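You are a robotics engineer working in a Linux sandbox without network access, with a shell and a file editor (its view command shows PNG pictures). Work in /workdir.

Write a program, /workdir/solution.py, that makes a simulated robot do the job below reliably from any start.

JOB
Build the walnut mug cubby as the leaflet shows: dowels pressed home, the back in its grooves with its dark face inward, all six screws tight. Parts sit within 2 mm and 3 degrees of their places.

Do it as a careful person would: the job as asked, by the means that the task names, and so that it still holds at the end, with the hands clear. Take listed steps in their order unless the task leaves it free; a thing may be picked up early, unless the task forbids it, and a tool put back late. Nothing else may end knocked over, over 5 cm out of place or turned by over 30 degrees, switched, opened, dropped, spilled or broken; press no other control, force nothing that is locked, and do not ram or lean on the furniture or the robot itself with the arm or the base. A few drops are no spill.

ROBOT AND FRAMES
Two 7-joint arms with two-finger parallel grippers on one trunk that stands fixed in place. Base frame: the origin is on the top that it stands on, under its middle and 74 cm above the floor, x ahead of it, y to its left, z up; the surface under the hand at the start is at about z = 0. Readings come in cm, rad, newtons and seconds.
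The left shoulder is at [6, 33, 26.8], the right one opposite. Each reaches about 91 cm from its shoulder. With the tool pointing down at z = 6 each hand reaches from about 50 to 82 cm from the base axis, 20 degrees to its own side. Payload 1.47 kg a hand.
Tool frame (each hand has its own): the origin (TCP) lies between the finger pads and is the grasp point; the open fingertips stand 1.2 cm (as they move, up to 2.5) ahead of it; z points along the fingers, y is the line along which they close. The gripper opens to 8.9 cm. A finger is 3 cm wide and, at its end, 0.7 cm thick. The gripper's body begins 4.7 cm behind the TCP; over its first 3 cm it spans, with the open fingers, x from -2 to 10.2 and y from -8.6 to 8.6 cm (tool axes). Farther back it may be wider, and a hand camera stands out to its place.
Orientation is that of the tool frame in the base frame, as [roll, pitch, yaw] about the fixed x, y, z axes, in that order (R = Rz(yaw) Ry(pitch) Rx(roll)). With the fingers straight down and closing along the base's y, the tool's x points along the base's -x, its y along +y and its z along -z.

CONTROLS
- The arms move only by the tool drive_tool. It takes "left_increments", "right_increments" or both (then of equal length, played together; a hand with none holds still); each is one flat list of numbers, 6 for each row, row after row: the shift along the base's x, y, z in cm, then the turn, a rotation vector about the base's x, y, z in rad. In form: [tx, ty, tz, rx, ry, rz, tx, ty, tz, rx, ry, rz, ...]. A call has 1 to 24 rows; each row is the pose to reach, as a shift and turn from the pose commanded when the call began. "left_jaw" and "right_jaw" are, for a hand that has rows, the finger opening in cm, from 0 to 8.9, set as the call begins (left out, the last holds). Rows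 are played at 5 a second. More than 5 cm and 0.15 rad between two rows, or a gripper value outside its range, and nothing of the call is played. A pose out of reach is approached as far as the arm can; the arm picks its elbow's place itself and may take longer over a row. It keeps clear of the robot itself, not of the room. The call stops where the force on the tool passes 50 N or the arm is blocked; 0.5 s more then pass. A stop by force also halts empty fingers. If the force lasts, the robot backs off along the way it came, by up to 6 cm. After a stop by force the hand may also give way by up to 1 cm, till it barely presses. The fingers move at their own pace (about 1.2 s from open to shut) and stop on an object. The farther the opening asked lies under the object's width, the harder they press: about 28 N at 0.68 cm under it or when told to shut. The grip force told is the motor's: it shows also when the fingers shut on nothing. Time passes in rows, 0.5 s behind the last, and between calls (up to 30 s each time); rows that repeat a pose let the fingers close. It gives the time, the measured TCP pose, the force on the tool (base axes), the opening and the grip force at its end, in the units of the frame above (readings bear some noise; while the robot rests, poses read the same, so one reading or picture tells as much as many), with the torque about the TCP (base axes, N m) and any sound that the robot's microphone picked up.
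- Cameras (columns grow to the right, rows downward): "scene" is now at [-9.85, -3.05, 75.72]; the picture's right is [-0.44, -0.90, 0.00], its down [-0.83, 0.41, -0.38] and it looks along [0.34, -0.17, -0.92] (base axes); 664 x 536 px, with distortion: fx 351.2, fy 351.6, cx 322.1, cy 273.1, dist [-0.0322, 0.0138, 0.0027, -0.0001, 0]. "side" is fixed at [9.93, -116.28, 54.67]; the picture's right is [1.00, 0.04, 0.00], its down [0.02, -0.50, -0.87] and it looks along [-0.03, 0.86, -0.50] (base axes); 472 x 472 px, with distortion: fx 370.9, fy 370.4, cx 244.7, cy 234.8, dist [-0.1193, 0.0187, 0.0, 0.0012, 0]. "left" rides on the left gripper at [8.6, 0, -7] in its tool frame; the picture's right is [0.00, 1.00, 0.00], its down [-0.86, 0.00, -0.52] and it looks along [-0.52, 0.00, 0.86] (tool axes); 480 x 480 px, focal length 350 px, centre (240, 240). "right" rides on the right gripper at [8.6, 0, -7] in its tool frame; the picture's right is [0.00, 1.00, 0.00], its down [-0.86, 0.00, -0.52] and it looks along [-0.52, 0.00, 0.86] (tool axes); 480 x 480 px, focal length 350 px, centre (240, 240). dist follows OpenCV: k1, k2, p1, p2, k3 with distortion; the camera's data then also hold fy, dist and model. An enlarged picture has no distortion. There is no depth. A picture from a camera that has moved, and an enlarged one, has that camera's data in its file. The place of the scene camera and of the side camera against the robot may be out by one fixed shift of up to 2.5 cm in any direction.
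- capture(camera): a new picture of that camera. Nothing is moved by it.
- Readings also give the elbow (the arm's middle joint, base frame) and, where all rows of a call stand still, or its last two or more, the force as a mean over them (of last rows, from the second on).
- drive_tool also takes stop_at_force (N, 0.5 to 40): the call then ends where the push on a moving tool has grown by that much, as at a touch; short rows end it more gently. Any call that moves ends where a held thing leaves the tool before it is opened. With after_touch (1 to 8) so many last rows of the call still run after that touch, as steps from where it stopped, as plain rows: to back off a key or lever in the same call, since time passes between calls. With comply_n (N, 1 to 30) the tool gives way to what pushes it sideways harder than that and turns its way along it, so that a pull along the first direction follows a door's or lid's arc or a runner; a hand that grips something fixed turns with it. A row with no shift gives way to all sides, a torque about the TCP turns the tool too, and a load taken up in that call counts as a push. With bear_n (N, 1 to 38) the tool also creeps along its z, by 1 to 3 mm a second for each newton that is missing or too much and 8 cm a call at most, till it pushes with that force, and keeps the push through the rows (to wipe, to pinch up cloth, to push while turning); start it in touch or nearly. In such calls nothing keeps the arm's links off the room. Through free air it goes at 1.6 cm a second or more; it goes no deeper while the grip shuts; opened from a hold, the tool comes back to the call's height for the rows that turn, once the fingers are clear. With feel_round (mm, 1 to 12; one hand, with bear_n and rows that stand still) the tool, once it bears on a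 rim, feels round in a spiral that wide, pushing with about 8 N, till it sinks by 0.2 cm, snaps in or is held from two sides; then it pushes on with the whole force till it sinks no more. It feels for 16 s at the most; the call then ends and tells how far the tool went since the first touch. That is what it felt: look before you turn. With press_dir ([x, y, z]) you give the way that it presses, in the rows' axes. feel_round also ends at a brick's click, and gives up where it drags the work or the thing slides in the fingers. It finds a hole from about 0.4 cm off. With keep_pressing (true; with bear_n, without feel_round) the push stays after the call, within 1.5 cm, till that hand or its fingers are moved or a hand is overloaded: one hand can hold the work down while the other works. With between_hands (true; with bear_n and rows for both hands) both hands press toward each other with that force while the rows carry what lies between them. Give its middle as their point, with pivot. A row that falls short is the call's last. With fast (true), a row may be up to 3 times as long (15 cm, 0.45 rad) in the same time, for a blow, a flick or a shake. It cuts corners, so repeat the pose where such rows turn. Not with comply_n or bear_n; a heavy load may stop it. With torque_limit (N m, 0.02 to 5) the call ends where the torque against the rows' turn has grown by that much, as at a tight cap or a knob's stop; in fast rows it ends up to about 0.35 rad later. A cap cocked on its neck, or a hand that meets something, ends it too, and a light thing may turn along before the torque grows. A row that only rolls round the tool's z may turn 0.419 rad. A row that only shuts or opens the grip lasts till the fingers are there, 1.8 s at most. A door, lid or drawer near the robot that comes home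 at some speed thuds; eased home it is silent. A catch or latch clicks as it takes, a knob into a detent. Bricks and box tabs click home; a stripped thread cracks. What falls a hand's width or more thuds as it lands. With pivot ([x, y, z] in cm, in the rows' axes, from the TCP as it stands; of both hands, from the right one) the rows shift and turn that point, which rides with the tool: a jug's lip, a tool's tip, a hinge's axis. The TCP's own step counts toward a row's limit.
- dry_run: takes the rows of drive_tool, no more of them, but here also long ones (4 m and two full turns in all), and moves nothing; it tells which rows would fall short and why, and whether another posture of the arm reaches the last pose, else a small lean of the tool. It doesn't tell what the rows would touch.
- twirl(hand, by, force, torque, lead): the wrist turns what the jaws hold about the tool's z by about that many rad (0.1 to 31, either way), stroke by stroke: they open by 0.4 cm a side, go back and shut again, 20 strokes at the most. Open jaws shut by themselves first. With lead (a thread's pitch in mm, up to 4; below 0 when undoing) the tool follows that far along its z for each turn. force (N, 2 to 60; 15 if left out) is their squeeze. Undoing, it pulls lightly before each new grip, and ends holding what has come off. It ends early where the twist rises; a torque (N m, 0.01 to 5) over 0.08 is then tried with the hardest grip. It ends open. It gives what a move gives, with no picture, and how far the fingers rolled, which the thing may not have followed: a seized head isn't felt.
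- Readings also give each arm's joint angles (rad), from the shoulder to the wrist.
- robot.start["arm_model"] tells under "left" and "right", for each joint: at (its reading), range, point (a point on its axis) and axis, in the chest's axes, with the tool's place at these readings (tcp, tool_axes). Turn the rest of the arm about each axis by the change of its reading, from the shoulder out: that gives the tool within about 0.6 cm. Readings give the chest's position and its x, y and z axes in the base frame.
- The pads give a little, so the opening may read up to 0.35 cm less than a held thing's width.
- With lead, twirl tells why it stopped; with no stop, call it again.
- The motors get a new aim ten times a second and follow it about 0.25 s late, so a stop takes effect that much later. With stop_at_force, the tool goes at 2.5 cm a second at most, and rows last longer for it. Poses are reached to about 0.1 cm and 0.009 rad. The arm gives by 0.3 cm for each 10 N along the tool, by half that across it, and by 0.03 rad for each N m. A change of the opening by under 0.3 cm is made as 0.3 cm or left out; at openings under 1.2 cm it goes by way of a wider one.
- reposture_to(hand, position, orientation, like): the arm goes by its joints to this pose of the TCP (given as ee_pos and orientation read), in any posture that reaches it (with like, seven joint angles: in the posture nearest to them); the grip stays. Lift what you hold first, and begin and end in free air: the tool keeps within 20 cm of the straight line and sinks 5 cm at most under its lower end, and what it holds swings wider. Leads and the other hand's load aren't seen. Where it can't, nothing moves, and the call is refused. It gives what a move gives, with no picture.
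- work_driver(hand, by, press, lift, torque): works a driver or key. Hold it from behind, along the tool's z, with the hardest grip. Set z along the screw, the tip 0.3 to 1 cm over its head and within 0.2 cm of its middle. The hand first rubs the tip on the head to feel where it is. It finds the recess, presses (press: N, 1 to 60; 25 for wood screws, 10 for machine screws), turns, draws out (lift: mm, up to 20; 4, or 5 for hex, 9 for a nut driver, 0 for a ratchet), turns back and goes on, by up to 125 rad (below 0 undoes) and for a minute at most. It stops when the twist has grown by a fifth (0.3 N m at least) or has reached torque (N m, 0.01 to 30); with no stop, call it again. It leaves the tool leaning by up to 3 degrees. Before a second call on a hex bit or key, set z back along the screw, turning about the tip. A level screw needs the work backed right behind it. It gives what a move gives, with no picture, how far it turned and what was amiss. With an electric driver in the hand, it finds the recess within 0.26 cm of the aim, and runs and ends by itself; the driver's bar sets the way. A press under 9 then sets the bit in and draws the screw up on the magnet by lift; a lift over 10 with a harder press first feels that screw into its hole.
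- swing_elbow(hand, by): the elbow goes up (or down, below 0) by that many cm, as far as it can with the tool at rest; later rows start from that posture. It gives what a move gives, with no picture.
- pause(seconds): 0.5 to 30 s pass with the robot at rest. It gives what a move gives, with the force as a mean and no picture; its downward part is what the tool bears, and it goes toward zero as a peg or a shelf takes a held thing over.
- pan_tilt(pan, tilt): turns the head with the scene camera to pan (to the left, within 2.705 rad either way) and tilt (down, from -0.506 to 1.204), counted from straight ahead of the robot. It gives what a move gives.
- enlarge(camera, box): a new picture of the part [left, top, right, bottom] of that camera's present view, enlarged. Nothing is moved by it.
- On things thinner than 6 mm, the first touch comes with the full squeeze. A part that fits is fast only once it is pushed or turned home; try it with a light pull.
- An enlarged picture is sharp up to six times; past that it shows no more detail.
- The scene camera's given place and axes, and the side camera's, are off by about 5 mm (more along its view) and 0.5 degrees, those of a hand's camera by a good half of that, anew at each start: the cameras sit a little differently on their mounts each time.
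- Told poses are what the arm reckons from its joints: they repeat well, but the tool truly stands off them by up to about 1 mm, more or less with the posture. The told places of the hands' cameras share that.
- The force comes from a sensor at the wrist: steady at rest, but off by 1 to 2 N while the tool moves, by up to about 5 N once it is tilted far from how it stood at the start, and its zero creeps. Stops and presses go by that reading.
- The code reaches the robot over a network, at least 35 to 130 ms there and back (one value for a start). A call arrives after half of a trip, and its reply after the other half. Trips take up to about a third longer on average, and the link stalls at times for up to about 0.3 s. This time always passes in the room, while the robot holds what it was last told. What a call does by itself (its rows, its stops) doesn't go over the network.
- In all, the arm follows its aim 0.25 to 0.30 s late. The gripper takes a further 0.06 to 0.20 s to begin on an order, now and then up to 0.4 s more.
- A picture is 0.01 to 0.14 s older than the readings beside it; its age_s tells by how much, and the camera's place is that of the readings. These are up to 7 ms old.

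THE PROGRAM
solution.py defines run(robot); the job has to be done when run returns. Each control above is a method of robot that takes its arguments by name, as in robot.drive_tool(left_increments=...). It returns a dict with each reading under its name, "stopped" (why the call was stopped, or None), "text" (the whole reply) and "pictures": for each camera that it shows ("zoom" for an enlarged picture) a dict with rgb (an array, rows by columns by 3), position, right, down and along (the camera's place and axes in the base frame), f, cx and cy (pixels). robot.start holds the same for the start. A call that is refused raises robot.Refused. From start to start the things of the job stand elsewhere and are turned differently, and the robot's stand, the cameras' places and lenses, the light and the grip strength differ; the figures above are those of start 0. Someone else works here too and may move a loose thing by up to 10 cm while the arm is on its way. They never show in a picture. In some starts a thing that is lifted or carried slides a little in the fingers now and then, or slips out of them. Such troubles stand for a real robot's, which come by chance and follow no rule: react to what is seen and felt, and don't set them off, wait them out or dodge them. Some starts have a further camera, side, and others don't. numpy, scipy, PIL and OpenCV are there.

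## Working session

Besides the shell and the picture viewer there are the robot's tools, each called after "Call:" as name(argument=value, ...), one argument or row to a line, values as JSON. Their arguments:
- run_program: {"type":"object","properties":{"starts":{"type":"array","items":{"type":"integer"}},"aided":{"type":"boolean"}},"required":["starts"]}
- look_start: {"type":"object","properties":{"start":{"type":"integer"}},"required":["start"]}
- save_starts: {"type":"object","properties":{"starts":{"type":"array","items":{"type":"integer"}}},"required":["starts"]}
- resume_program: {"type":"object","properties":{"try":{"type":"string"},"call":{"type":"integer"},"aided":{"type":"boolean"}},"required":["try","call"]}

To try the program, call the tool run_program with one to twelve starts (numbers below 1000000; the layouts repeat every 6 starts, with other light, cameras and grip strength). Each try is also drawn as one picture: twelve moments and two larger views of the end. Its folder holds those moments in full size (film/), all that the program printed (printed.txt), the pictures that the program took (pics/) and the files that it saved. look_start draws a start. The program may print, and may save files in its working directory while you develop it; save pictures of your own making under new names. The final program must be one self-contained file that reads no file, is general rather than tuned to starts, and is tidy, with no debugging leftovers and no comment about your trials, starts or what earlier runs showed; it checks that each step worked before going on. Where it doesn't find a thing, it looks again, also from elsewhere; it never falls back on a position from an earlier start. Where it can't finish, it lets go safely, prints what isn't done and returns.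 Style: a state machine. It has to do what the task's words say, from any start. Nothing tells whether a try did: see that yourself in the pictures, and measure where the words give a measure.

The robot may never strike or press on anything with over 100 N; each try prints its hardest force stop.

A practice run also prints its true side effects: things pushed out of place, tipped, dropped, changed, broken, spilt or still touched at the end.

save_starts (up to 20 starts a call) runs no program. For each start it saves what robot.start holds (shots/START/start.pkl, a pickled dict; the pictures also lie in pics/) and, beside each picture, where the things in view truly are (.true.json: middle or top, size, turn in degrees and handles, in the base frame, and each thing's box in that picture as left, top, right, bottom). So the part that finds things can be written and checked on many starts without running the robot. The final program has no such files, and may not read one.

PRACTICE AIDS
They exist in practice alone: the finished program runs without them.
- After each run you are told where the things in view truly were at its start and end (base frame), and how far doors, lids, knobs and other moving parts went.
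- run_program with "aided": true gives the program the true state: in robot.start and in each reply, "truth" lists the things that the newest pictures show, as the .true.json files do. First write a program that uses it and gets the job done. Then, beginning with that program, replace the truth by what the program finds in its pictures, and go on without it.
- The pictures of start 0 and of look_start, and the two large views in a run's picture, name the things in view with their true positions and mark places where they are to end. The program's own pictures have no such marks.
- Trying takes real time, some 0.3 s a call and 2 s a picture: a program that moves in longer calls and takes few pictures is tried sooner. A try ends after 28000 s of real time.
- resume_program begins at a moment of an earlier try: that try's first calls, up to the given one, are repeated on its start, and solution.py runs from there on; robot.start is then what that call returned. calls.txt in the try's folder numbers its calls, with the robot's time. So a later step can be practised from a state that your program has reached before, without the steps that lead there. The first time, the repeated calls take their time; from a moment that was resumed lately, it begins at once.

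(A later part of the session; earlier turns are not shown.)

```bash
cd /workdir/dev; cat a_core.py kit.py
```

```text
"""Builds the walnut mug cubby: dowels, sides, divider, back, top and six screws, in the leaflet's order.

Lengths are in cm, angles in rad, forces in N. A pose is a 4 x 4 matrix in the base frame.
"""
import cv2
import numpy as np
from scipy import ndimage
from scipy.optimize import least_squares

X, Y, Z = np.eye(3)
rad = np.radians


class Trouble(Exception):
    """A step did not work out."""


# ---------------------------------------------------------------- poses

def unit(v):
    v = np.asarray(v, float)
    return v / np.linalg.norm(v)


def turn(vector):
    return cv2.Rodrigues(np.array(vector, float))[0]


def turn_vector(R):
    skew = np.array([R[2, 1] - R[1, 2], R[0, 2] - R[2, 0], R[1, 0] - R[0, 1]]) / 2
    sine, cosine = np.linalg.norm(skew), (np.trace(R) - 1) / 2
    if sine < 1e-4:
        return skew if cosine > 0 else cv2.Rodrigues(np.array(R, float))[0].ravel()
    return skew / sine * np.arctan2(sine, cosine)


def nearest_rotation(M):
    U, _, V = np.linalg.svd(M)
    return U @ V


def pose(point=(0, 0, 0), R=np.eye(3)):
    T = np.eye(4)
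    T[:3, :3], T[:3, 3] = R, point
    return T


def flat(x, y, yaw, z=0.0):
    return pose((x, y, z), turn(yaw * Z))


def yaw_of(T):
    return np.arctan2(T[1, 0], T[0, 0])


def wrap(angle):
    return (angle + np.pi) % (2 * np.pi) - np.pi


def inverse(T):
    return pose(-T[:3, :3].T @ T[:3, 3], T[:3, :3].T)


def apply(T, points):
    return np.asarray(points, float) @ T[:3, :3].T + T[:3, 3]


def shifted(T, by):
    return pose(T[:3, 3] + by, T[:3, :3])


def turned(T, vector, about):
    R = turn(vector)
    return pose(about + R @ (T[:3, 3] - about), R @ T[:3, :3])


def aimed(point, along, camera_side):
    """The tool pose at a point, with the fingers along one direction and the camera toward another."""
    z = unit(along)
    x = unit(np.asarray(camera_side, float) - z * (z @ camera_side))
    return pose(point, np.c_[x, np.cross(z, x), z])


def viewpoint(eye, target, up):
    """The tool pose that has its camera at the eye, looking at the target, with `up` at the top of the picture."""
    along = unit(np.asarray(target, float) - eye)
    down = -unit(np.asarray(up, float) - along * (along @ up))
    return pose(eye, np.c_[np.cross(down, along), down, along]) @ inverse(MOUNT)


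def difference(A, B):
    """The shift and the turn, in base axes, that take pose A to pose B."""
    return np.r_[B[:3, 3] - A[:3, 3], turn_vector(B[:3, :3] @ A[:3, :3].T)]


def moved(T, step):
    return pose(T[:3, 3] + step[:3], turn(step[3:]) @ T[:3, :3])


def between(A, B, shift, angle):
    """Evenly spaced poses after A up to B, at most this far apart."""
    step = difference(A, B)
    count = int(max(1, np.ceil(np.linalg.norm(step[:3]) / shift), np.ceil(np.linalg.norm(step[3:]) / angle)))
    return [moved(A, step * (i + 1) / count) for i in range(count)]


def from_angles(point, angles):
    return pose(point, turn(angles[2] * Z) @ turn(angles[1] * Y) @ turn(angles[0] * X))


def to_angles(T):
    yaw = yaw_of(T)
    R = turn(-yaw * Z) @ T[:3, :3]
    return [float(np.arctan2(-R[1, 2], R[1, 1])), float(np.arctan2(-R[2, 0], R[0, 0])), float(yaw)]


def floats(values):
    return [float(v) for v in np.ravel(values)]


# ---------------------------------------------------------------- the robot's shape

MOUNT = pose((8.6, 0.0, -6.95), nearest_rotation(np.array([[0, 1, 0], [-.856, 0, -.517], [-.517, 0, .856]]).T))
FRAME, FOCAL = 480, 350
TIP = 2.55
WIDE_OPEN = 8.9
MAST = [(pose((0, 0, 3.5)), (5, 5, 3.5)), (pose((-1, 0, 9)), (8.5, 2.8, 2.3)),
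        (pose((-4.5, 0, 43), turn(-0.185 * Y)), (2.2, 2.2, 34))]


def hand_balls(opening):
    """Balls (x, y, z, radius in the tool frame) that cover the gripper and its camera."""
    balls = [(0, 0, -15, 4.2), (-4, 0, -10.3, 2.6), (9.6, 0, -8.5, 2.1), (6.3, 0, -11, 1.5)]
    for s in (-1, 1):
        finger = s * (opening / 2 + 0.6)
        balls += [(0.4, 2.2 * s, -7.6, 3.3), (0.2, 1.2 * s, -11.5, 3.9), (0, s * (4.2 + 0.4 * opening), -5.3, 1.5),
                  (0, finger, -1.8, 1.6), (0, finger, 1.0, 1.6)]
    return np.array(balls, float)


def box_balls(T, half, spacing=2.5):
    """Balls that fill a board or a bar."""
    radius = min(half)
    axes = [np.linspace(radius - h, h - radius, int(np.ceil(2 * (h - radius) / spacing)) + 1) for h in half]
    points = np.stack(np.meshgrid(*axes), -1).reshape(-1, 3)
    return np.c_[apply(T, points), np.full(len(points), radius + 0.2)]


def box_distance(points, T, half):
    outside = np.abs((points - T[:3, 3]) @ T[:3, :3]) - half
    return np.linalg.norm(np.maximum(outside, 0), axis=-1) + np.minimum(outside.max(-1), 0)


def ball_gap(points, radii, other_points, other_radii):
    apart = np.linalg.norm(points[..., :, None, :] - other_points[..., None, :, :], axis=-1)
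    return (apart - radii[:, None] - other_radii).min((-1, -2))


class Arm:
    """Kinematics of one arm, for many postures at once."""

    def __init__(self, model, chest):
        self.zero = np.array(model["at"])
        self.low, self.high = np.array(model["range"]).T
        self.points = apply(chest, model["point"])
        self.axes = np.array([unit(a) for a in model["axis"]]) @ chest[:3, :3].T
        self.tool = chest @ pose(model["tcp"], nearest_rotation(np.array(model["tool_axes"]).T))
        self.skew = np.array([np.cross(np.eye(3), a) for a in self.axes])
        self.shoulder = self.points[0]
        shoulder, _, upper, elbow, wrist, _, flange = self.points
        fore = wrist + self.axes[4] * ((elbow - wrist) @ self.axes[4])
        along = self.tool[:3, 2]
        balls = [(0, shoulder * (1, 1, f), 5.5) for f in (0.1, 0.35, 0.6, 0.8)]
        balls += [(0, shoulder + s * self.axes[1], 6.0) for s in (-4.5, 4.5)]
        balls += [(1, shoulder + f * (upper - shoulder), 5.8) for f in (0.3, 0.55, 0.8)]
        self.root = len(balls)
        balls += [(2, elbow + s * self.axes[3], 5.8) for s in (-4.5, 4.5)]
        balls += [(4, fore + f * (wrist - fore), 5.3) for f in (0, 0.2, 0.4, 0.6, 0.8)]
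        self.outer = len(balls)
        balls += [(4, wrist + s * self.axes[5], 5.0) for s in (-3, 3)]
        balls += [(5, flange - d * along, 4.3) for d in (12, 8, 4)]
        self.ball_links, self.ball_points, self.ball_radii = (np.array(v) for v in zip(*balls))

    def links(self, Q):
        R, t = np.tile(np.eye(3), (len(Q), 1, 1)), np.zeros((len(Q), 3))
        turns, shifts = [], []
        for point, K, change in zip(self.points, self.skew, (Q - self.zero).T):
            pivot = R @ point + t
            R = R @ (np.eye(3) + np.sin(change)[:, None, None] * K + (1 - np.cos(change))[:, None, None] * (K @ K))
            t = pivot - R @ point
            turns.append(R)
            shifts.append(t)
        return np.stack(turns, 1), np.stack(shifts, 1)

    def forward(self, q):
        R, t = self.links(np.array([q]))
        return pose(t[0, -1], R[0, -1]) @ self.tool

    def balls(self, Q, on_tool):
        R, t = self.links(np.atleast_2d(Q))
        arm = np.einsum("nbij,bj->nbi", R[:, self.ball_links], self.ball_points) + t[:, self.ball_links]
        hand = np.einsum("nij,bj->nbi", R[:, -1], apply(self.tool, on_tool[:, :3])) + t[:, -1, None]
        return np.concatenate([arm, hand], 1), np.r_[self.ball_radii, on_tool[:, 3]]

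    def room(self, Q):
        """How far each posture stays from the joints' limits; the elbow may come closer to its own."""
        return (np.minimum(Q - self.low, self.high - Q) + (0, 0, 0, 0.17, 0, 0, 0)).min(1)

    def solve(self, T, Q, steps, free=np.ones(7)):
        """Moves the postures Q toward the pose T; also tells which of them get there."""
        Q = np.array(Q, float)
        for _ in range(steps):
            R, t = self.links(Q)
            tcp, axes = R[:, -1] @ self.tool[:3, 3] + t[:, -1], R[:, -1] @ self.tool[:3, :3]
            twist = np.cross(axes.transpose(0, 2, 1), T[:3, :3].T).sum(1) / 2
            error = np.c_[(T[:3, 3] - tcp) / 30, twist]
            A = np.einsum("nkij,kj->nki", R, self.axes)
            P = np.einsum("nkij,kj->nki", R, self.points) + t
            J = np.concatenate([np.cross(A, tcp[:, None] - P) / 30, A], 2) * free[:, None]
            move = (J @ np.linalg.solve(J.transpose(0, 2, 1) @ J + 1e-3 * np.eye(6), error[..., None]))[..., 0]
            move *= np.minimum(1, 0.5 / (np.abs(move).max(1) + 1e-9))[:, None]
            Q = np.clip(Q + move, self.low + 0.03, self.high - 0.03)
        upright = np.einsum("nij,ij->n", axes, T[:3, :3]) > 2
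        return Q, upright & (np.linalg.norm(error, axis=1) < 2e-3)

    def postures(self, T):
        """Distinct postures that reach the pose T with the elbow up and the wrist bent the usual way."""
        rng = np.random.default_rng(0)
        seeds = rng.uniform([-1.8, -0.9, 0, 1.2, -2.6, 0.5, -2.8], [1.8, 0.8, 0, 2.8, 2.6, 2.4, 2.8], (70, 7))
        seeds[:, 2] = np.resize([0, 0, 0, 0.4, -0.4], len(seeds))
        Q, good = self.solve(T, seeds, 30, np.array([1, 1, 0, 1, 1, 1, 1.0]))
        found = []
        for q in Q[good & (Q[:, 5] > 0.2) & (Q[:, 3] > 0.6) & (np.abs(Q[:, 0]) < 2.3)]:
            if all(np.abs(q - other).max() > 0.1 for other in found):
                found.append(q)
        return np.array(found).reshape(-1, 7)


class Hand:
    """One arm with its gripper and camera: it plans its ways and makes the robot's calls."""

    def __init__(self, cell, name):
        start = cell.robot.start
        chest = pose(start["chest position"], nearest_rotation(np.array(start["chest axes"]).T))
        self.cell, self.name = cell, name
        self.arm = Arm(cell.arm_model[name], chest)
        self.base = self.arm.shoulder * (1, 1, 0)
        self.side = np.sign(self.base[1])
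        self.held, self.load = None, np.zeros((0, 4))
        self.camera_error, self.table_colour = np.eye(4), np.ones(3)
        self.rng = np.random.default_rng(1)
        self.aim = self.T

    def reading(self, key):
        return np.array(self.cell.reply[f"{self.name}_{key}"], float)

    @property
    def T(self):
        return from_angles(self.reading("ee_pos"), self.reading("orientation"))

    @property
    def q(self):
        return self.reading("joint angles")

    @property
    def opening(self):
        return float(self.reading("opening"))

    @property
    def force(self):
        return self.reading("wrist_force")

    @property
    def other(self):
        return next(hand for hand in self.cell.hands if hand is not self)

    def carry(self, T=None, half=None):
        """Notes the box, in the tool frame, that the hand holds; without one, that it holds nothing."""
        self.held, self.load = (None, np.zeros((0, 4))) if T is None else ((T, half), box_balls(T, half))

    def outline(self, Q):
        return self.arm.balls(Q, np.r_[hand_balls(self.opening), self.load])

    # planning

    def clearance(self, Q, touching=False):
        """The least gap to anything for each posture; with touching, the fingers and the load don't count."""
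        arm = self.arm
        points, radii = self.outline(Q)
        body = len(arm.ball_radii) + len(hand_balls(0))
        if touching:
            keep = np.r_[np.ones(len(arm.ball_radii), bool), hand_balls(0)[:, 2] < -7]
            points, radii = points[:, :body][:, keep], radii[:body][keep]
        moving, moving_radii = points[:, 6:], radii[6:]
        gap = (moving[..., 2] - moving_radii).min(1)
        for T, half in self.cell.obstacles():
            gap = np.minimum(gap, (box_distance(moving, T, half) - moving_radii).min(1))
        other, other_radii = self.other.outline(self.other.q)
        if touching:
            other, other_radii = other[:, :body], other_radii[:body]
        gap = np.minimum(gap, ball_gap(moving, moving_radii, other, other_radii))
        root = slice(0, arm.root)
        gap = np.minimum(gap, ball_gap(points[:, arm.outer:], radii[arm.outer:], points[:, root], radii[root]) + 1)
        if len(radii) > body:
            fore = slice(arm.root, arm.outer + 2)
            gap = np.minimum(gap, ball_gap(points[:, body:], radii[body:], points[:, fore], radii[fore]))
        return gap

    def rate(self, poses):
        """The best posture for the first pose from which straight moves reach the others, and its cost."""
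        arm = self.arm
        Q = arm.postures(poses[0])
        if not len(Q):
            return None, np.inf
        cost = 2.5 * np.abs(Q[:, 2]) + 0.1 * np.abs(Q - self.q).sum(1) + 2 * np.maximum(np.abs(Q[:, 1]) - 1.2, 0)
        gap, room, now = self.clearance(Q), arm.room(Q), Q
        cost[gap < 0.2] = np.inf
        for A, B in zip(poses, poses[1:]):
            for T in between(A, B, 4.0, 0.2):
                now, good = arm.solve(T, now, 6)
                near = self.clearance(now, touching=True)
                cost[~good | (near < -0.3)] = np.inf
                gap, room = np.minimum(gap, near + 1), np.minimum(room, arm.room(now))
        cost += 0.5 * np.maximum(2.5 - gap, 0) + 8 * np.maximum(0.25 - room, 0)
        best = int(np.argmin(cost))
        return Q[best], cost[best]

    def choose(self, options, good_enough=0.9):
        """The index of the best of some pose sequences; earlier ones are preferred."""
        costs = []
        for poses in options:
            costs.append(self.rate(poses)[1] + 0.1 * len(costs))
            if costs[-1] < good_enough:
                break
        if not np.isfinite(min(costs)):
            raise Trouble(f"the {self.name} hand can't reach its place")
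        return int(np.argmin(costs))

    def path(self, goal):
        """Postures from the present one to the goal with free straight ways between them."""
        start, arm = self.q, self.arm
        ends = np.array([start, goal])
        end_gaps = self.clearance(ends)

        def free(a, b, margin):
            Q = np.linspace(a, b, int(np.abs(b - a).max() / 0.04) + 2)
            from_ends = np.abs(Q[:, None] - ends).max(2)
            need = np.minimum(margin, (end_gaps - 0.15 + 6 * np.maximum(from_ends - 0.05, 0)).min(1))
            return all((self.clearance(Q[k::3]) >= need[k::3]).all() for k in range(min(3, len(Q))))

        def raised(q, height):
            T = arm.forward(q)
            if T[2, 3] > height - 2:
                return []
            Q, good = arm.solve(shifted(T, (height - T[2, 3]) * Z), [q], 25)
            return [Q[0]] if good[0] and Q[0, 5] > 0.2 else []

        for margin in (4.0, 2.5):
            for height in (0, 16, 28, 38, 50):
                way = [start, *raised(start, height), *raised(goal, height), goal]
                if all(free(a, b, margin) for a, b in zip(way, way[1:])):
                    if len(way) > 2 and free(way[0], way[2], margin):
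                        del way[1]
                    return way
        return self.wander(start, goal, lambda a, b: free(a, b, 2.5))

    def wander(self, start, goal, free):
        """Grows a tree of postures from either end until they meet, and shortens the way through them."""
        trees = [[(start, None)], [(goal, None)]]
        for k in range(700):
            spread = (0.3 + k / 400) * np.array([1, .7, .1, 1, .6, .6, .8])
            sample = start + self.rng.random() * (goal - start) + self.rng.normal(size=7) * spread
            sample, tips = np.clip(sample, self.arm.low + 0.1, self.arm.high - 0.1), []
            sample[5] = max(sample[5], 0.4)
            for tree in trees:
                node = min(tree, key=lambda n: np.linalg.norm(n[0] - sample))
                reach = np.linalg.norm(sample - node[0])
                if free(node[0], sample):
                    tree.append((sample, node))
                    tips.append(tree[-1])
                elif reach > 0.35 and free(node[0], part := node[0] + (sample - node[0]) * 0.35 / reach):
                    tree.append((part, node))
            if len(tips) == 2:
                break
        else:
            raise Trouble(f"the {self.name} hand finds no free way")
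        halves = [[], []]
        for half, node in zip(halves, tips):
            while node is not None:
                half.append(node[0])
                node = node[1]
        way = halves[0][::-1] + halves[1][1:]
        for _ in range(40):
            i = self.rng.integers(1, len(way) - 1)
            middle = way[i] + self.rng.uniform(0.2, 0.6) * ((way[i - 1] + way[i + 1]) / 2 - way[i])
            if len(way) > 3 and free(way[i - 1], way[i + 1]):
                del way[i]
            elif free(way[i - 1], middle) and free(middle, way[i + 1]):
                way[i] = middle
        return way

    # moving

    def travel(self, T, *then):
        """Goes through free air to T, in a posture from which straight moves reach the further poses."""
        goal, cost = self.rate([T, *then])
        if not np.isfinite(cost):
            raise Trouble(f"the {self.name} hand can't reach its place")
        for _ in range(4):
            way = self.path(goal)
            if all(self.sweep(q) for q in way[1:]):
                return
        raise Trouble(f"the {self.name} hand doesn't get to its place")

    def sweep(self, goal):
        """Leads the tool along the way on which all joints turn evenly to this posture."""
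        pace, swing = (3.0, 0.11) if len(self.load) else (4.5, 0.14)
        poses = [self.arm.forward(q) for q in np.linspace(self.q, goal, 31)]
        steps = np.array([difference(A, B) for A, B in zip(poses, poses[1:])])
        effort = np.maximum(np.linalg.norm(steps[:, :3], axis=1) / pace, np.linalg.norm(steps[:, 3:], axis=1) / swing)
        effort = np.r_[0, np.cumsum(effort + 1e-6)]
        marks = np.interp(np.linspace(0, effort[-1], int(1.05 * effort[-1]) + 2)[1:], effort, np.linspace(0, 1, 31))
        stopped = self.follow([self.arm.forward(self.q + f * (goal - self.q)) for f in marks], 4.9, 0.149)
        if stopped and self.cell.reply["stopped"] and "force" in stopped:
            raise Trouble(f"the {self.name} hand met something on its way")
        if not stopped and self.strays_from(goal):
            self.reposture(goal)
        return not stopped and not self.strays_from(goal)

    def strays_from(self, posture):
        off = self.q - posture
        return max(abs(off[0]), abs(off[2])) > 0.45 or np.abs(off[3:]).max() > 0.6

    def reposture(self, q):
        T = self.arm.forward(q)
        try:
            self.cell.call("reposture_to", hand=self.name, position=floats(T[:3, 3]), orientation=to_angles(T),
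                           like=floats(q))
            self.aim = self.T
        except self.cell.robot.Refused:
            pass

    def drive(self, poses, **options):
        """One call of drive_tool through these poses; gives the reason why it fell short, or None."""
        options[f"{self.name}_increments"] = floats([difference(self.aim, T) for T in poses])
        stopped = self.cell.call("drive_tool", **options)["stopped"]
        off, free = difference(self.T, poses[-1]), "bear_n" not in options and np.linalg.norm(self.force) < 15
        if not stopped and free and (np.linalg.norm(off[:3]) > 1.5 or np.linalg.norm(off[3:]) > 0.1):
            stopped = "out of reach"
        self.aim = self.T if stopped or "bear_n" in options else poses[-1]
        return stopped

    def follow(self, poses, pace=3.0, swing=0.1, **options):
        """Goes straight from pose to pose, at most `pace` cm and `swing` rad a row."""
        rows = [T for A, B in zip([self.aim, *poses], poses) for T in between(A, B, pace, swing)]
        for batch in np.array_split(rows, (len(rows) + 23) // 24):
            stopped = self.drive(batch, **options)
            if stopped:
                return stopped
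        return None

    def line(self, T, pace=3.0, swing=0.1):
        """Goes straight to T through free air and makes up for what it falls short."""
        stopped = self.follow([T], pace, swing)
        for _ in range(2):
            off = difference(self.T, T)
            if stopped or (np.linalg.norm(off[:3]) < 0.13 and np.linalg.norm(off[3:]) < 0.012):
                break
            self.aim = self.T
            stopped = self.follow([T], pace, swing)
        if stopped:
            raise Trouble(f"the {self.name} hand was stopped: {stopped}")

    def touch(self, T, force, pace=0.5):
        """Goes straight toward T; tells whether something stopped it before."""
        return bool(self.follow([T], pace, 0.03, stop_at_force=force))

    def bear(self, force, direction, seconds=2.0, **options):
        return self.drive([self.aim] * min(24, int(5 * seconds)), bear_n=force, press_dir=floats(direction), **options)

    def jaw(self, opening):
        self.drive([self.aim], **{f"{self.name}_jaw": float(opening)})
        return self.opening

    def look(self, points=None, border=1.5):
        """A picture of this hand's camera; with points, of the part that holds them, enlarged."""
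        self.cell.call("pause", seconds=0.5)
        if points is not None:
            in_camera = apply(inverse(self.T @ MOUNT), np.reshape(points, (-1, 3)))
            depth = np.maximum(in_camera[:, 2:], 1)
            pixels, reach = FRAME / 2 + FOCAL * in_camera[:, :2] / depth, FOCAL * border / depth
            low, high = np.clip([(pixels - reach).min(0), (pixels + reach).max(0)], 0, FRAME)
            size = max((high - low).max(), FRAME / 6)
            if size < 0.8 * FRAME:
                corner = np.clip((low + high - size) / 2, 0, FRAME - size)
                box = [int(v) for v in (*corner, *(corner + size))]
                return self.view(self.cell.call("enlarge", camera=self.name, box=box)["pictures"]["zoom"])
        return self.view(self.cell.call("capture", camera=self.name)["pictures"][self.name])

    def view(self, picture):
        return View(picture, self.camera_error, self.table_colour, self.opening)

    def tool_in(self, view):
        """This hand's pose when a picture was just taken; its own camera tells that most exactly."""
        return view.tool if np.linalg.norm((view.tool - self.T)[:3, 3]) < 1 else self.T


class Cell:
    """The robot with both hands, and the boxes that they must keep clear of."""

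    def __init__(self, robot):
        self.robot, self.reply = robot, robot.start
        self.arm_model = robot.start["arm_model"]
        self.boxes = {"mast": MAST}
        self.hands = [Hand(self, "left"), Hand(self, "right")]

    def call(self, name, **arguments):
        reply = getattr(self.robot, name)(**arguments)
        if "left_ee_pos" in reply:
            self.reply = reply
        return reply

    def obstacles(self):
        return [(T, np.array(half)) for boxes in self.boxes.values() for T, half in boxes]


# ---------------------------------------------------------------- the kit
# The cubby's frame lies under the middle of its bottom: x toward its back, y to the left, z up.
# A part's frame lies in its middle, with the axes that it has in the finished cubby.

THICK, HEIGHT = 1.6, 18.3
UPPER = THICK + HEIGHT
HALF = {"bottom": (7.5, 17, 0.8), "left side": (7.5, 0.8, 9.15), "right side": (7.5, 0.8, 9.15),
        "divider": (6.85, 0.8, 9.15), "back": (0.15, 15.9, 9.65), "top": (7.5, 17, 0.8)}
PLACE = {"bottom": (0, 0, 0.8), "left side": (0, 16.2, 10.75), "right side": (0, -16.2, 10.75),
         "divider": (-0.65, 0, 10.75), "back": (6.57, 0, 10.75), "top": (0, 0, 20.7)}
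HOLES = {part: [(x, PLACE[part][1], THICK) for x in (-4.8, 3.5)] for part in ("left side", "right side", "divider")}

# The rack's frame: x along its boards, y across them, z up from the table.
SLOT = {"back": -11.15, "right side": -6.0, "divider": -0.5, "left side": 5.0, "top": 11.0}
RACK_FLOOR = 0.8


def in_rack(part, slot=None):
    """The pose of a part in the rack's frame."""
    axes = {"back": np.c_[Y, -X, Z], "top": np.c_[Z, -X, -Y]}.get(part, np.c_[Z, -Y, X])
    return pose((0, SLOT[slot or part], RACK_FLOOR + (np.abs(axes) @ HALF[part])[2]), axes)



RACK_BASE = [(pose((0, 0, 0.4)), (7, 14.5, 0.4))] + [(pose((x, 0, 2)), (1.5, 14.5, 2)) for x in (-5.5, 5.5)]
STAND = (pose((0, 0, 1.55)), (3, 9, 1.55))
BLOCK = (pose((0, 0, 3.5)), (3.5, 9.5, 3.5))
DRIVER = (pose((0, 0, 15.9)), (2.1, 2.1, 6.7))
LEAFLET = [(x, y, z) for x, z in ((-9.65, 0), (9.65, 0), (0, 26.5)) for y in (-21, 21)]
LEAFLET_STEPS = [(pose((0, 0, z + 3.3)), (9.65 * (1 - z / 26.5), 21, 3.3)) for z in (0, 6.6, 13.2, 19.9)]
STAND_PINS = (pose((0, 0, 3.8)), (1.9, 7.9, 0.7))
BLOCK_TOOLS = (pose((0, 0, 13.3)), (2, 6.5, 6.5))
HOLE_RADIUS = 0.39
PINS = [(x, y) for x in (-1.5, 1.5) for y in (-7.5, -4.5, -1.5, 1.5, 4.5, 7.5)]
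SCREW_HEAD, DOWEL_TOP = 3.95, 4.5
DOWEL, DOWEL_HOME = 3.0, 3.5

# The tool's pose from a dowel's top: it leans, so that the arm also reaches the holes near its own base.
DOWEL_GRIP = aimed((0, 0, -1.0), turn(rad(15) * Y) @ -Z, X) @ pose((-0.6, 0, -TIP))

# The tool's poses from a board's frame: in the rack, at the dowel end, and at the upper end.
RACK_GRIP = {"left side": aimed((6.5, 0, 1.5), -X, Z), "right side": aimed((8.1, 0, 1.5), -X, Z),
             "divider": aimed((6.3, 0, 1.5), -X, Z), "back": aimed((0, 0, 8.6), -Z, -Y), "top": aimed((6.2, 0, 0), -X, -Y)}
FOOT_GRIP = aimed((-1, 0, -7.65), Z, -X)
HEAD_GRIP = aimed((0.3, 0, 7.6), -Z, X)
```

```bash
cd /workdir/dev; cat b_vision.py
```

```text
# ---------------------------------------------------------------- seeing

class View:
    """A picture of a hand's camera, with the camera's pose and the tool's. Colours count from the table's."""

    def __init__(self, picture, camera_error, table_colour, opening):
        axes = nearest_rotation(np.c_[picture["right"], picture["down"], picture["along"]])
        self.picture, self.told = picture, pose(picture["position"], axes)
        self.T, self.tool = self.told @ camera_error, self.told @ inverse(MOUNT)
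        self.f, self.centre = picture["f"], np.array([picture["cx"], picture["cy"]], float)
        self.rgb = cv2.GaussianBlur(np.asarray(picture["rgb"], np.float32), (0, 0), 0.8)
        self.size = np.array(self.rgb.shape[1::-1])
        colour = self.rgb / table_colour * np.mean(table_colour) + 12
        self.grey = colour.mean(2)
        self.red, self.yellow = np.moveaxis(np.log(colour[..., :2] / colour[..., 1:]), 2, 0)
        self.unwooden = 2.5 * (colour[..., 1] - colour[..., 0])
        reach = TIP - 1.3 * (opening / WIDE_OPEN) ** 2
        self.fingers = [(self.tool @ pose((0, s * (opening / 2 + 0.8), reach - 4)), (1.8, 0.95, 4.2)) for s in (-1, 1)]

    def pixels(self, in_camera):
        return self.centre + self.f * in_camera[..., :2] / np.maximum(in_camera[..., 2:], 0.1)

    def project(self, points):
        return self.pixels(apply(inverse(self.T), points))

    def inside(self, pixels, border=3):
        return ((pixels > border) & (pixels < self.size - 1 - border)).all(-1)

    def at_height(self, pixels, z):
        rays = np.concatenate([(pixels - self.centre) / self.f, np.ones(np.shape(pixels)[:-1] + (1,))], -1)
        rays = rays @ self.T[:3, :3].T
        return self.T[:3, 3] + rays * ((z - self.T[2, 3]) / np.minimum(rays[..., 2], -1e-3))[..., None]

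    def meets(self, points, boxes):
        """How far before each point, in cm, the line of sight through it first meets one of the boxes."""
        before = np.full(len(points), -np.inf)
        for T, half in boxes:
            eye = apply(inverse(T), self.T[:3, 3])
            ray = apply(inverse(T), points) - eye + 1e-9
            a, b = (np.negative(half) - eye) / ray, (np.array(half) - eye) / ray
            enter, leave = np.minimum(a, b).max(-1), np.maximum(a, b).min(-1)
            hit = (enter < leave) & (leave > 0)
            before = np.maximum(before, np.where(hit, (1 - enter) * np.linalg.norm(ray, axis=-1), -np.inf))
        return before

    def sees(self, points, boxes=()):
        """Which points lie in the picture and are hidden neither by the fingers nor by these boxes."""
        return self.inside(self.project(points)) & (self.meets(points, [*self.fingers, *boxes]) < 0.25)


def table_colour(views):
    """The commonest colour in the middle of the table."""
    points = np.mgrid[0:60, -36:36, 0:1].reshape(3, -1).T.astype(float)
    colours = np.concatenate([view.rgb[tuple(view.project(points[view.sees(points)]).astype(int).T[::-1])]
                              for view in views])
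    colours = np.log(colours + 1)
    middle = np.median(colours, 0)
    for spread in (0.3, 0.15, 0.08):
        off = colours - middle
        middle = colours[np.abs(off - 0.7 * off.mean(1, keepdims=True)).max(1) < spread].mean(0)
    return np.exp(middle)


def corners(T, half):
    return apply(T, np.mgrid[-1:2:2, -1:2:2, -1:2:2].reshape(3, -1).T * half)


def is_wood(view):
    return view.red > 0.1


def is_pale_wood(view):
    return (view.red > 0.08) & (view.yellow > 0.08) & (view.grey > 0.4 * np.percentile(view.grey, 70))


def is_yellow(view):
    return view.yellow > 0.65


def is_not_table(view):
    return np.hypot(cv2.blur(view.red, (5, 5)), cv2.blur(view.yellow, (5, 5))) > 0.04


# For each thing: its colour, the bounds of x and y, the turns and the spacing to try, and the least score to accept.
SEARCH = {"rack": (is_wood, (10, -90), (50, 90), range(-36, 37, 12), 5.0, 0.65),
          "cubby": (is_wood, (10, -70), (50, 70), (-30, 0, 30), 4.0, 0.7),
          "driver": (is_yellow, (0, -95), (60, 95), (0,), 2.5, 0.35),
          "block": (is_wood, (0, -95), (60, 95), range(-60, 91, 30), 2.5, 0.55),
          "stand": (is_pale_wood, (-3, -95), (50, 95), range(-60, 91, 30), 2.5, 0.6),
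          "leaflet": (is_not_table, (38, -60), (72, 60), (-20, 0, 20), 6.0, 0.3)}


class Silhouettes:
    """Finds where on the table a thing stands by laying its shape over the patches of its colour."""

    SHRINK = 3

    def __init__(self, views, colour, solids, hiders=()):
        self.views, self.solids = views, [np.array(solid, float) for solid in solids]
        self.middle = np.concatenate(self.solids).mean(0)
        self.masks = [cv2.resize(colour(view).astype(np.float32), tuple(view.size // self.SHRINK),
                                 interpolation=cv2.INTER_AREA) for view in views]
        self.clear = [1 - self.draw(view, [corners(*box) for box in (*view.fingers, *hiders)]) for view in views]

    def draw(self, view, solids):
        canvas = np.zeros(view.size[::-1] // self.SHRINK, np.uint8)
        for solid in solids:
            outline = cv2.convexHull(np.clip((view.project(solid) / self.SHRINK - 0.5) * 8, -3e4, 3e4).astype(np.int32))
            cv2.fillConvexPoly(canvas, outline, 1, shift=3)
        return canvas

    def score(self, place):
        """The share of the colour inside the shape, less its share in a band around it."""
        T, sums = flat(*place), np.zeros(4)
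        solids = [apply(T, solid) for solid in self.solids]
        for view, mask, clear in zip(self.views, self.masks, self.clear):
            if view.inside(view.project(apply(T, self.middle)), -0.25 * view.size[0]):
                shape = self.draw(view, solids)
                band = (cv2.dilate(shape, np.ones((7, 7))) - shape) & clear
                shape &= clear
                sums += [cv2.mean(mask, shape)[0] * shape.sum(), shape.sum(), cv2.mean(mask, band)[0] * band.sum(), band.sum()]
        return sums[0] / (sums[1] + 15) - (sums[2] + 10) / (sums[3] + 20)

    def find(self, low, high, yaws, spacing):
        """The best pose with x and y between these bounds, and its score."""
        grid = np.mgrid[low[0]:high[0]:spacing, low[1]:high[1]:spacing, 0:1].reshape(3, -1).T
        probes = grid + (0, 0, self.middle[2])
        hits, misses = np.zeros((2, len(grid)))
        for view, mask in zip(self.views, self.masks):
            seen = view.sees(probes)
            on = sample(cv2.dilate(mask, np.ones((3, 3))), view.project(probes) / self.SHRINK) > 0.5
            hits, misses = hits + (seen & on), misses + (seen & ~on)
        places = [(x, y, yaw) for x, y, _ in grid[hits > 2 * misses] for yaw in yaws]
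        if not places:
            return None, 0.0
        best = [self.climb(np.array(place), spacing / 2) for place in sorted(places, key=self.score)[-3:]]
        score, place = max(best, key=lambda found: found[0])
        return flat(*place), score

    def climb(self, place, step):
        score, size = self.score(place), np.linalg.norm(np.ptp(np.concatenate(self.solids), axis=0)[:2]) / 2
        while step > 0.15:
            tries = place + step * np.mgrid[-1:2, -1:2, -1:2].reshape(3, -1).T * (1, 1, 1 / size)
            scores = [self.score(p) for p in tries]
            if max(scores) > score:
                score, place = max(scores), tries[int(np.argmax(scores))]
            else:
                step /= 2
        return score, place


def sample(image, pixels):
    return ndimage.map_coordinates(image, [pixels[..., 1] - 0.5, pixels[..., 0] - 0.5], order=1, mode="nearest")


RING = 16
ROUNDING = 0.12


def box_outline(T, half, eye, spacing=0.4):
    """Rows (point, direction, way out) along the rounded edges of a box that bound it as seen from the eye."""
    facing, core = apply(inverse(T), eye), np.array(half) - ROUNDING
    rows = [np.zeros((0, 3, 3))]
    for axis in range(3):
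        a, b = (axis + 1) % 3, (axis + 2) % 3
        reach = max(half[axis] - 0.3, 0)
        for sa, sb in ((1, 1), (1, -1), (-1, 1), (-1, -1)):
            first, second = sa * facing[a] > core[a], sb * facing[b] > core[b]
            if first != second:
                edge = np.zeros((max(int(2 * reach / spacing) + 1, 8 * (reach > 0)), 3, 3))
                edge[:, 0, axis], edge[:, 1, axis] = np.linspace(-reach, reach, len(edge)), 1
                edge[:, 0, a], edge[:, 0, b] = sa * core[a], sb * core[b]
                out = unit(np.cross(edge[0, 1], edge[0, 0] - facing))
                edge[:, 2] = out * np.sign(sa * out[a] + sb * out[b])
                edge[:, 0] += ROUNDING * edge[:, 2]
                rows.append(edge)
    rows = np.concatenate(rows) @ T[:3, :3].T
    rows[:, 0] += T[:3, 3]
    return rows


def ring_outline(centres, radius):
    """The same for level circles."""
    angles = np.linspace(0, 2 * np.pi, RING, endpoint=False)
    out = np.c_[np.cos(angles), np.sin(angles), 0 * angles]
    rows = [np.stack([c + radius * out, np.cross(Z, out), out], 1) for c in np.reshape(centres, (-1, 3))]
    return np.concatenate([np.zeros((0, 3, 3)), *rows])


class Sighting:
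    """The edges of one rigid thing in one view: the outline of its boxes, or else its round spots.

    `place` gives the thing's pose from the numbers that are sought. The image is lower inside the edges."""

    def __init__(self, view, place, boxes=(), hiders=(), rings=None, image=None, camera=None, contrast=8.0):
        self.view, self.place, self.boxes, self.hiders, self.rings = view, place, boxes, hiders, rings
        self.image = image if image is not None else view.unwooden if rings is None else view.grey
        self.camera = camera or (lambda numbers: view.T)
        self.contrast = contrast

    def in_camera(self, numbers, points):
        return apply(inverse(self.camera(numbers)) @ self.place(numbers), points)

    def visible(self, T):
        """The edge rows that are in sight; of an outline, those that have no other box right beside them."""
        view, solids = self.view, [*self.hiders, *((T @ B, half) for B, half in self.boxes)]
        if self.rings is not None:
            seen = view.sees(apply(T, self.rings[:, 0]), solids)
            return self.rings[np.repeat(seen.reshape(-1, RING).all(1), RING)]
        eye = apply(inverse(T), view.T[:3, 3])
        rows = np.concatenate([box_outline(B, half, eye) for B, half in self.boxes])
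        free = [np.isinf(view.meets(apply(T, rows[:, 0] + gap * rows[:, 2]), solids)) for gap in (0.08, 0.3)]
        return rows[view.sees(apply(T, rows[:, 0]), self.hiders) & free[0] & free[1]]

    def search(self, numbers, reach):
        """Looks for each edge point within `reach` cm across the edge."""
        view, rows = self.view, self.visible(self.place(numbers))
        reach = reach if self.rings is None else min(reach, 0.5)
        points = self.in_camera(numbers, rows[:, 0])
        pixels = view.pixels(points)
        along, out = (view.pixels(self.in_camera(numbers, rows[:, 0] + 0.05 * rows[:, k])) - pixels for k in (1, 2))
        along /= np.linalg.norm(along, axis=1, keepdims=True) + 1e-9
        normal = along[:, ::-1] * (1, -1)
        normal *= np.sign((normal * out).sum(1))[:, None]
        scale = points[:, 2] / view.f
        span = int(np.clip(reach / np.median(scale), 2, 70)) + 2 if len(rows) else 2
        offsets = np.arange(-span, span + 1)
        grid = pixels[:, None] + offsets[:, None] * normal[:, None]
        profile = np.mean([sample(self.image, grid + s * along[:, None]) for s in (-1.5, 0, 1.5)], 0)
        rise = ndimage.gaussian_filter1d(profile, 0.8, axis=1, order=1, mode="nearest") * view.inside(grid, 1)
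        peaks = (rise[:, 1:-1] >= rise[:, :-2]) & (rise[:, 1:-1] > rise[:, 2:])
        best = 1 + np.argmax(peaks * rise[:, 1:-1] * (1 - 0.4 * np.abs(offsets[1:-1]) / span), 1)
        before, top, after = (rise[np.arange(len(rows)), best + k] for k in (-1, 0, 1))
        found = (top > self.contrast / 4) & (top >= np.maximum(before, after)) & (top > before + after - top)
        offset = offsets[best] + 0.5 * (before - after) / np.minimum(before - 2 * top + after, -1e-9)
        if self.rings is not None and len(rows):
            swell = np.median((offset * scale).reshape(-1, 2, RING // 2).mean(1), 1)
            offset -= np.repeat(np.clip(swell, -0.08, 0.08), RING) / scale
        self.expected, self.points = len(rows), rows[found, 0]
        self.normal, self.scale = normal[found], scale[found]
        self.target = (pixels + offset[:, None] * normal)[found]

    def misfit(self, numbers):
        """How far, in cm, each edge point that was found lies from the model; the last number is the blur's share."""
        pixels = self.view.pixels(self.in_camera(numbers, self.points))
        blur = numbers[-1] * (self.rings is None)
        return (((pixels - self.target) * self.normal).sum(1) - blur) * self.scale

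    def support(self, numbers, tolerance=0.05):
        close = np.abs(self.misfit(numbers)) < np.maximum(tolerance, 0.8 * self.scale)
        return close.sum() / max(self.expected, 1)


class Fit:
    """The numbers that lay the models of some sightings best onto their pictures."""

    def __init__(self, sightings, spread, reach):
        spread = np.r_[spread, 0.3]
        numbers = np.zeros(len(spread))
        for reach in [*np.geomspace(reach, 0.15, int(np.log(reach / 0.15) / 0.5) + 2), 0.15]:
            for sighting in sightings:
                sighting.search(numbers, reach)
            for _ in range(4):
                misfit = self.misfit(sightings, numbers)
                noise = np.maximum(reach / 5, 0.5 * np.concatenate([s.scale for s in sightings]))
                weight = 0.5 / (noise * (1 + (misfit / noise) ** 2) ** 0.7)
                J = np.stack([self.misfit(sightings, numbers + 1e-3 * d) - misfit for d in np.diag(spread)], 1) * 1e3
                J *= weight[:, None]
                information = J.T @ J + np.eye(len(spread))
                numbers = numbers - spread * np.linalg.solve(information, J.T @ (weight * misfit) + numbers / spread)
        self.sightings, self.solution, self.numbers = sightings, numbers, numbers[:-1]
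        self.doubt = (np.sqrt(np.diag(np.linalg.inv(information))) * spread)[:-1]
        self.supports = [s.support(numbers) for s in sightings]
        self.support = np.average(self.supports, weights=[s.expected + 1e-9 for s in sightings])

    def share(self, tolerance):
        """The share of the edge points in sight that lie within this distance of the model."""
        for sighting in self.sightings:
            sighting.search(self.solution, 2 * tolerance)
        close = sum(s.support(self.solution, tolerance) * s.expected for s in self.sightings)
        return close / max(sum(s.expected for s in self.sightings), 20)

    @staticmethod
    def misfit(sightings, numbers):
        return np.concatenate([s.misfit(numbers) for s in sightings])
```

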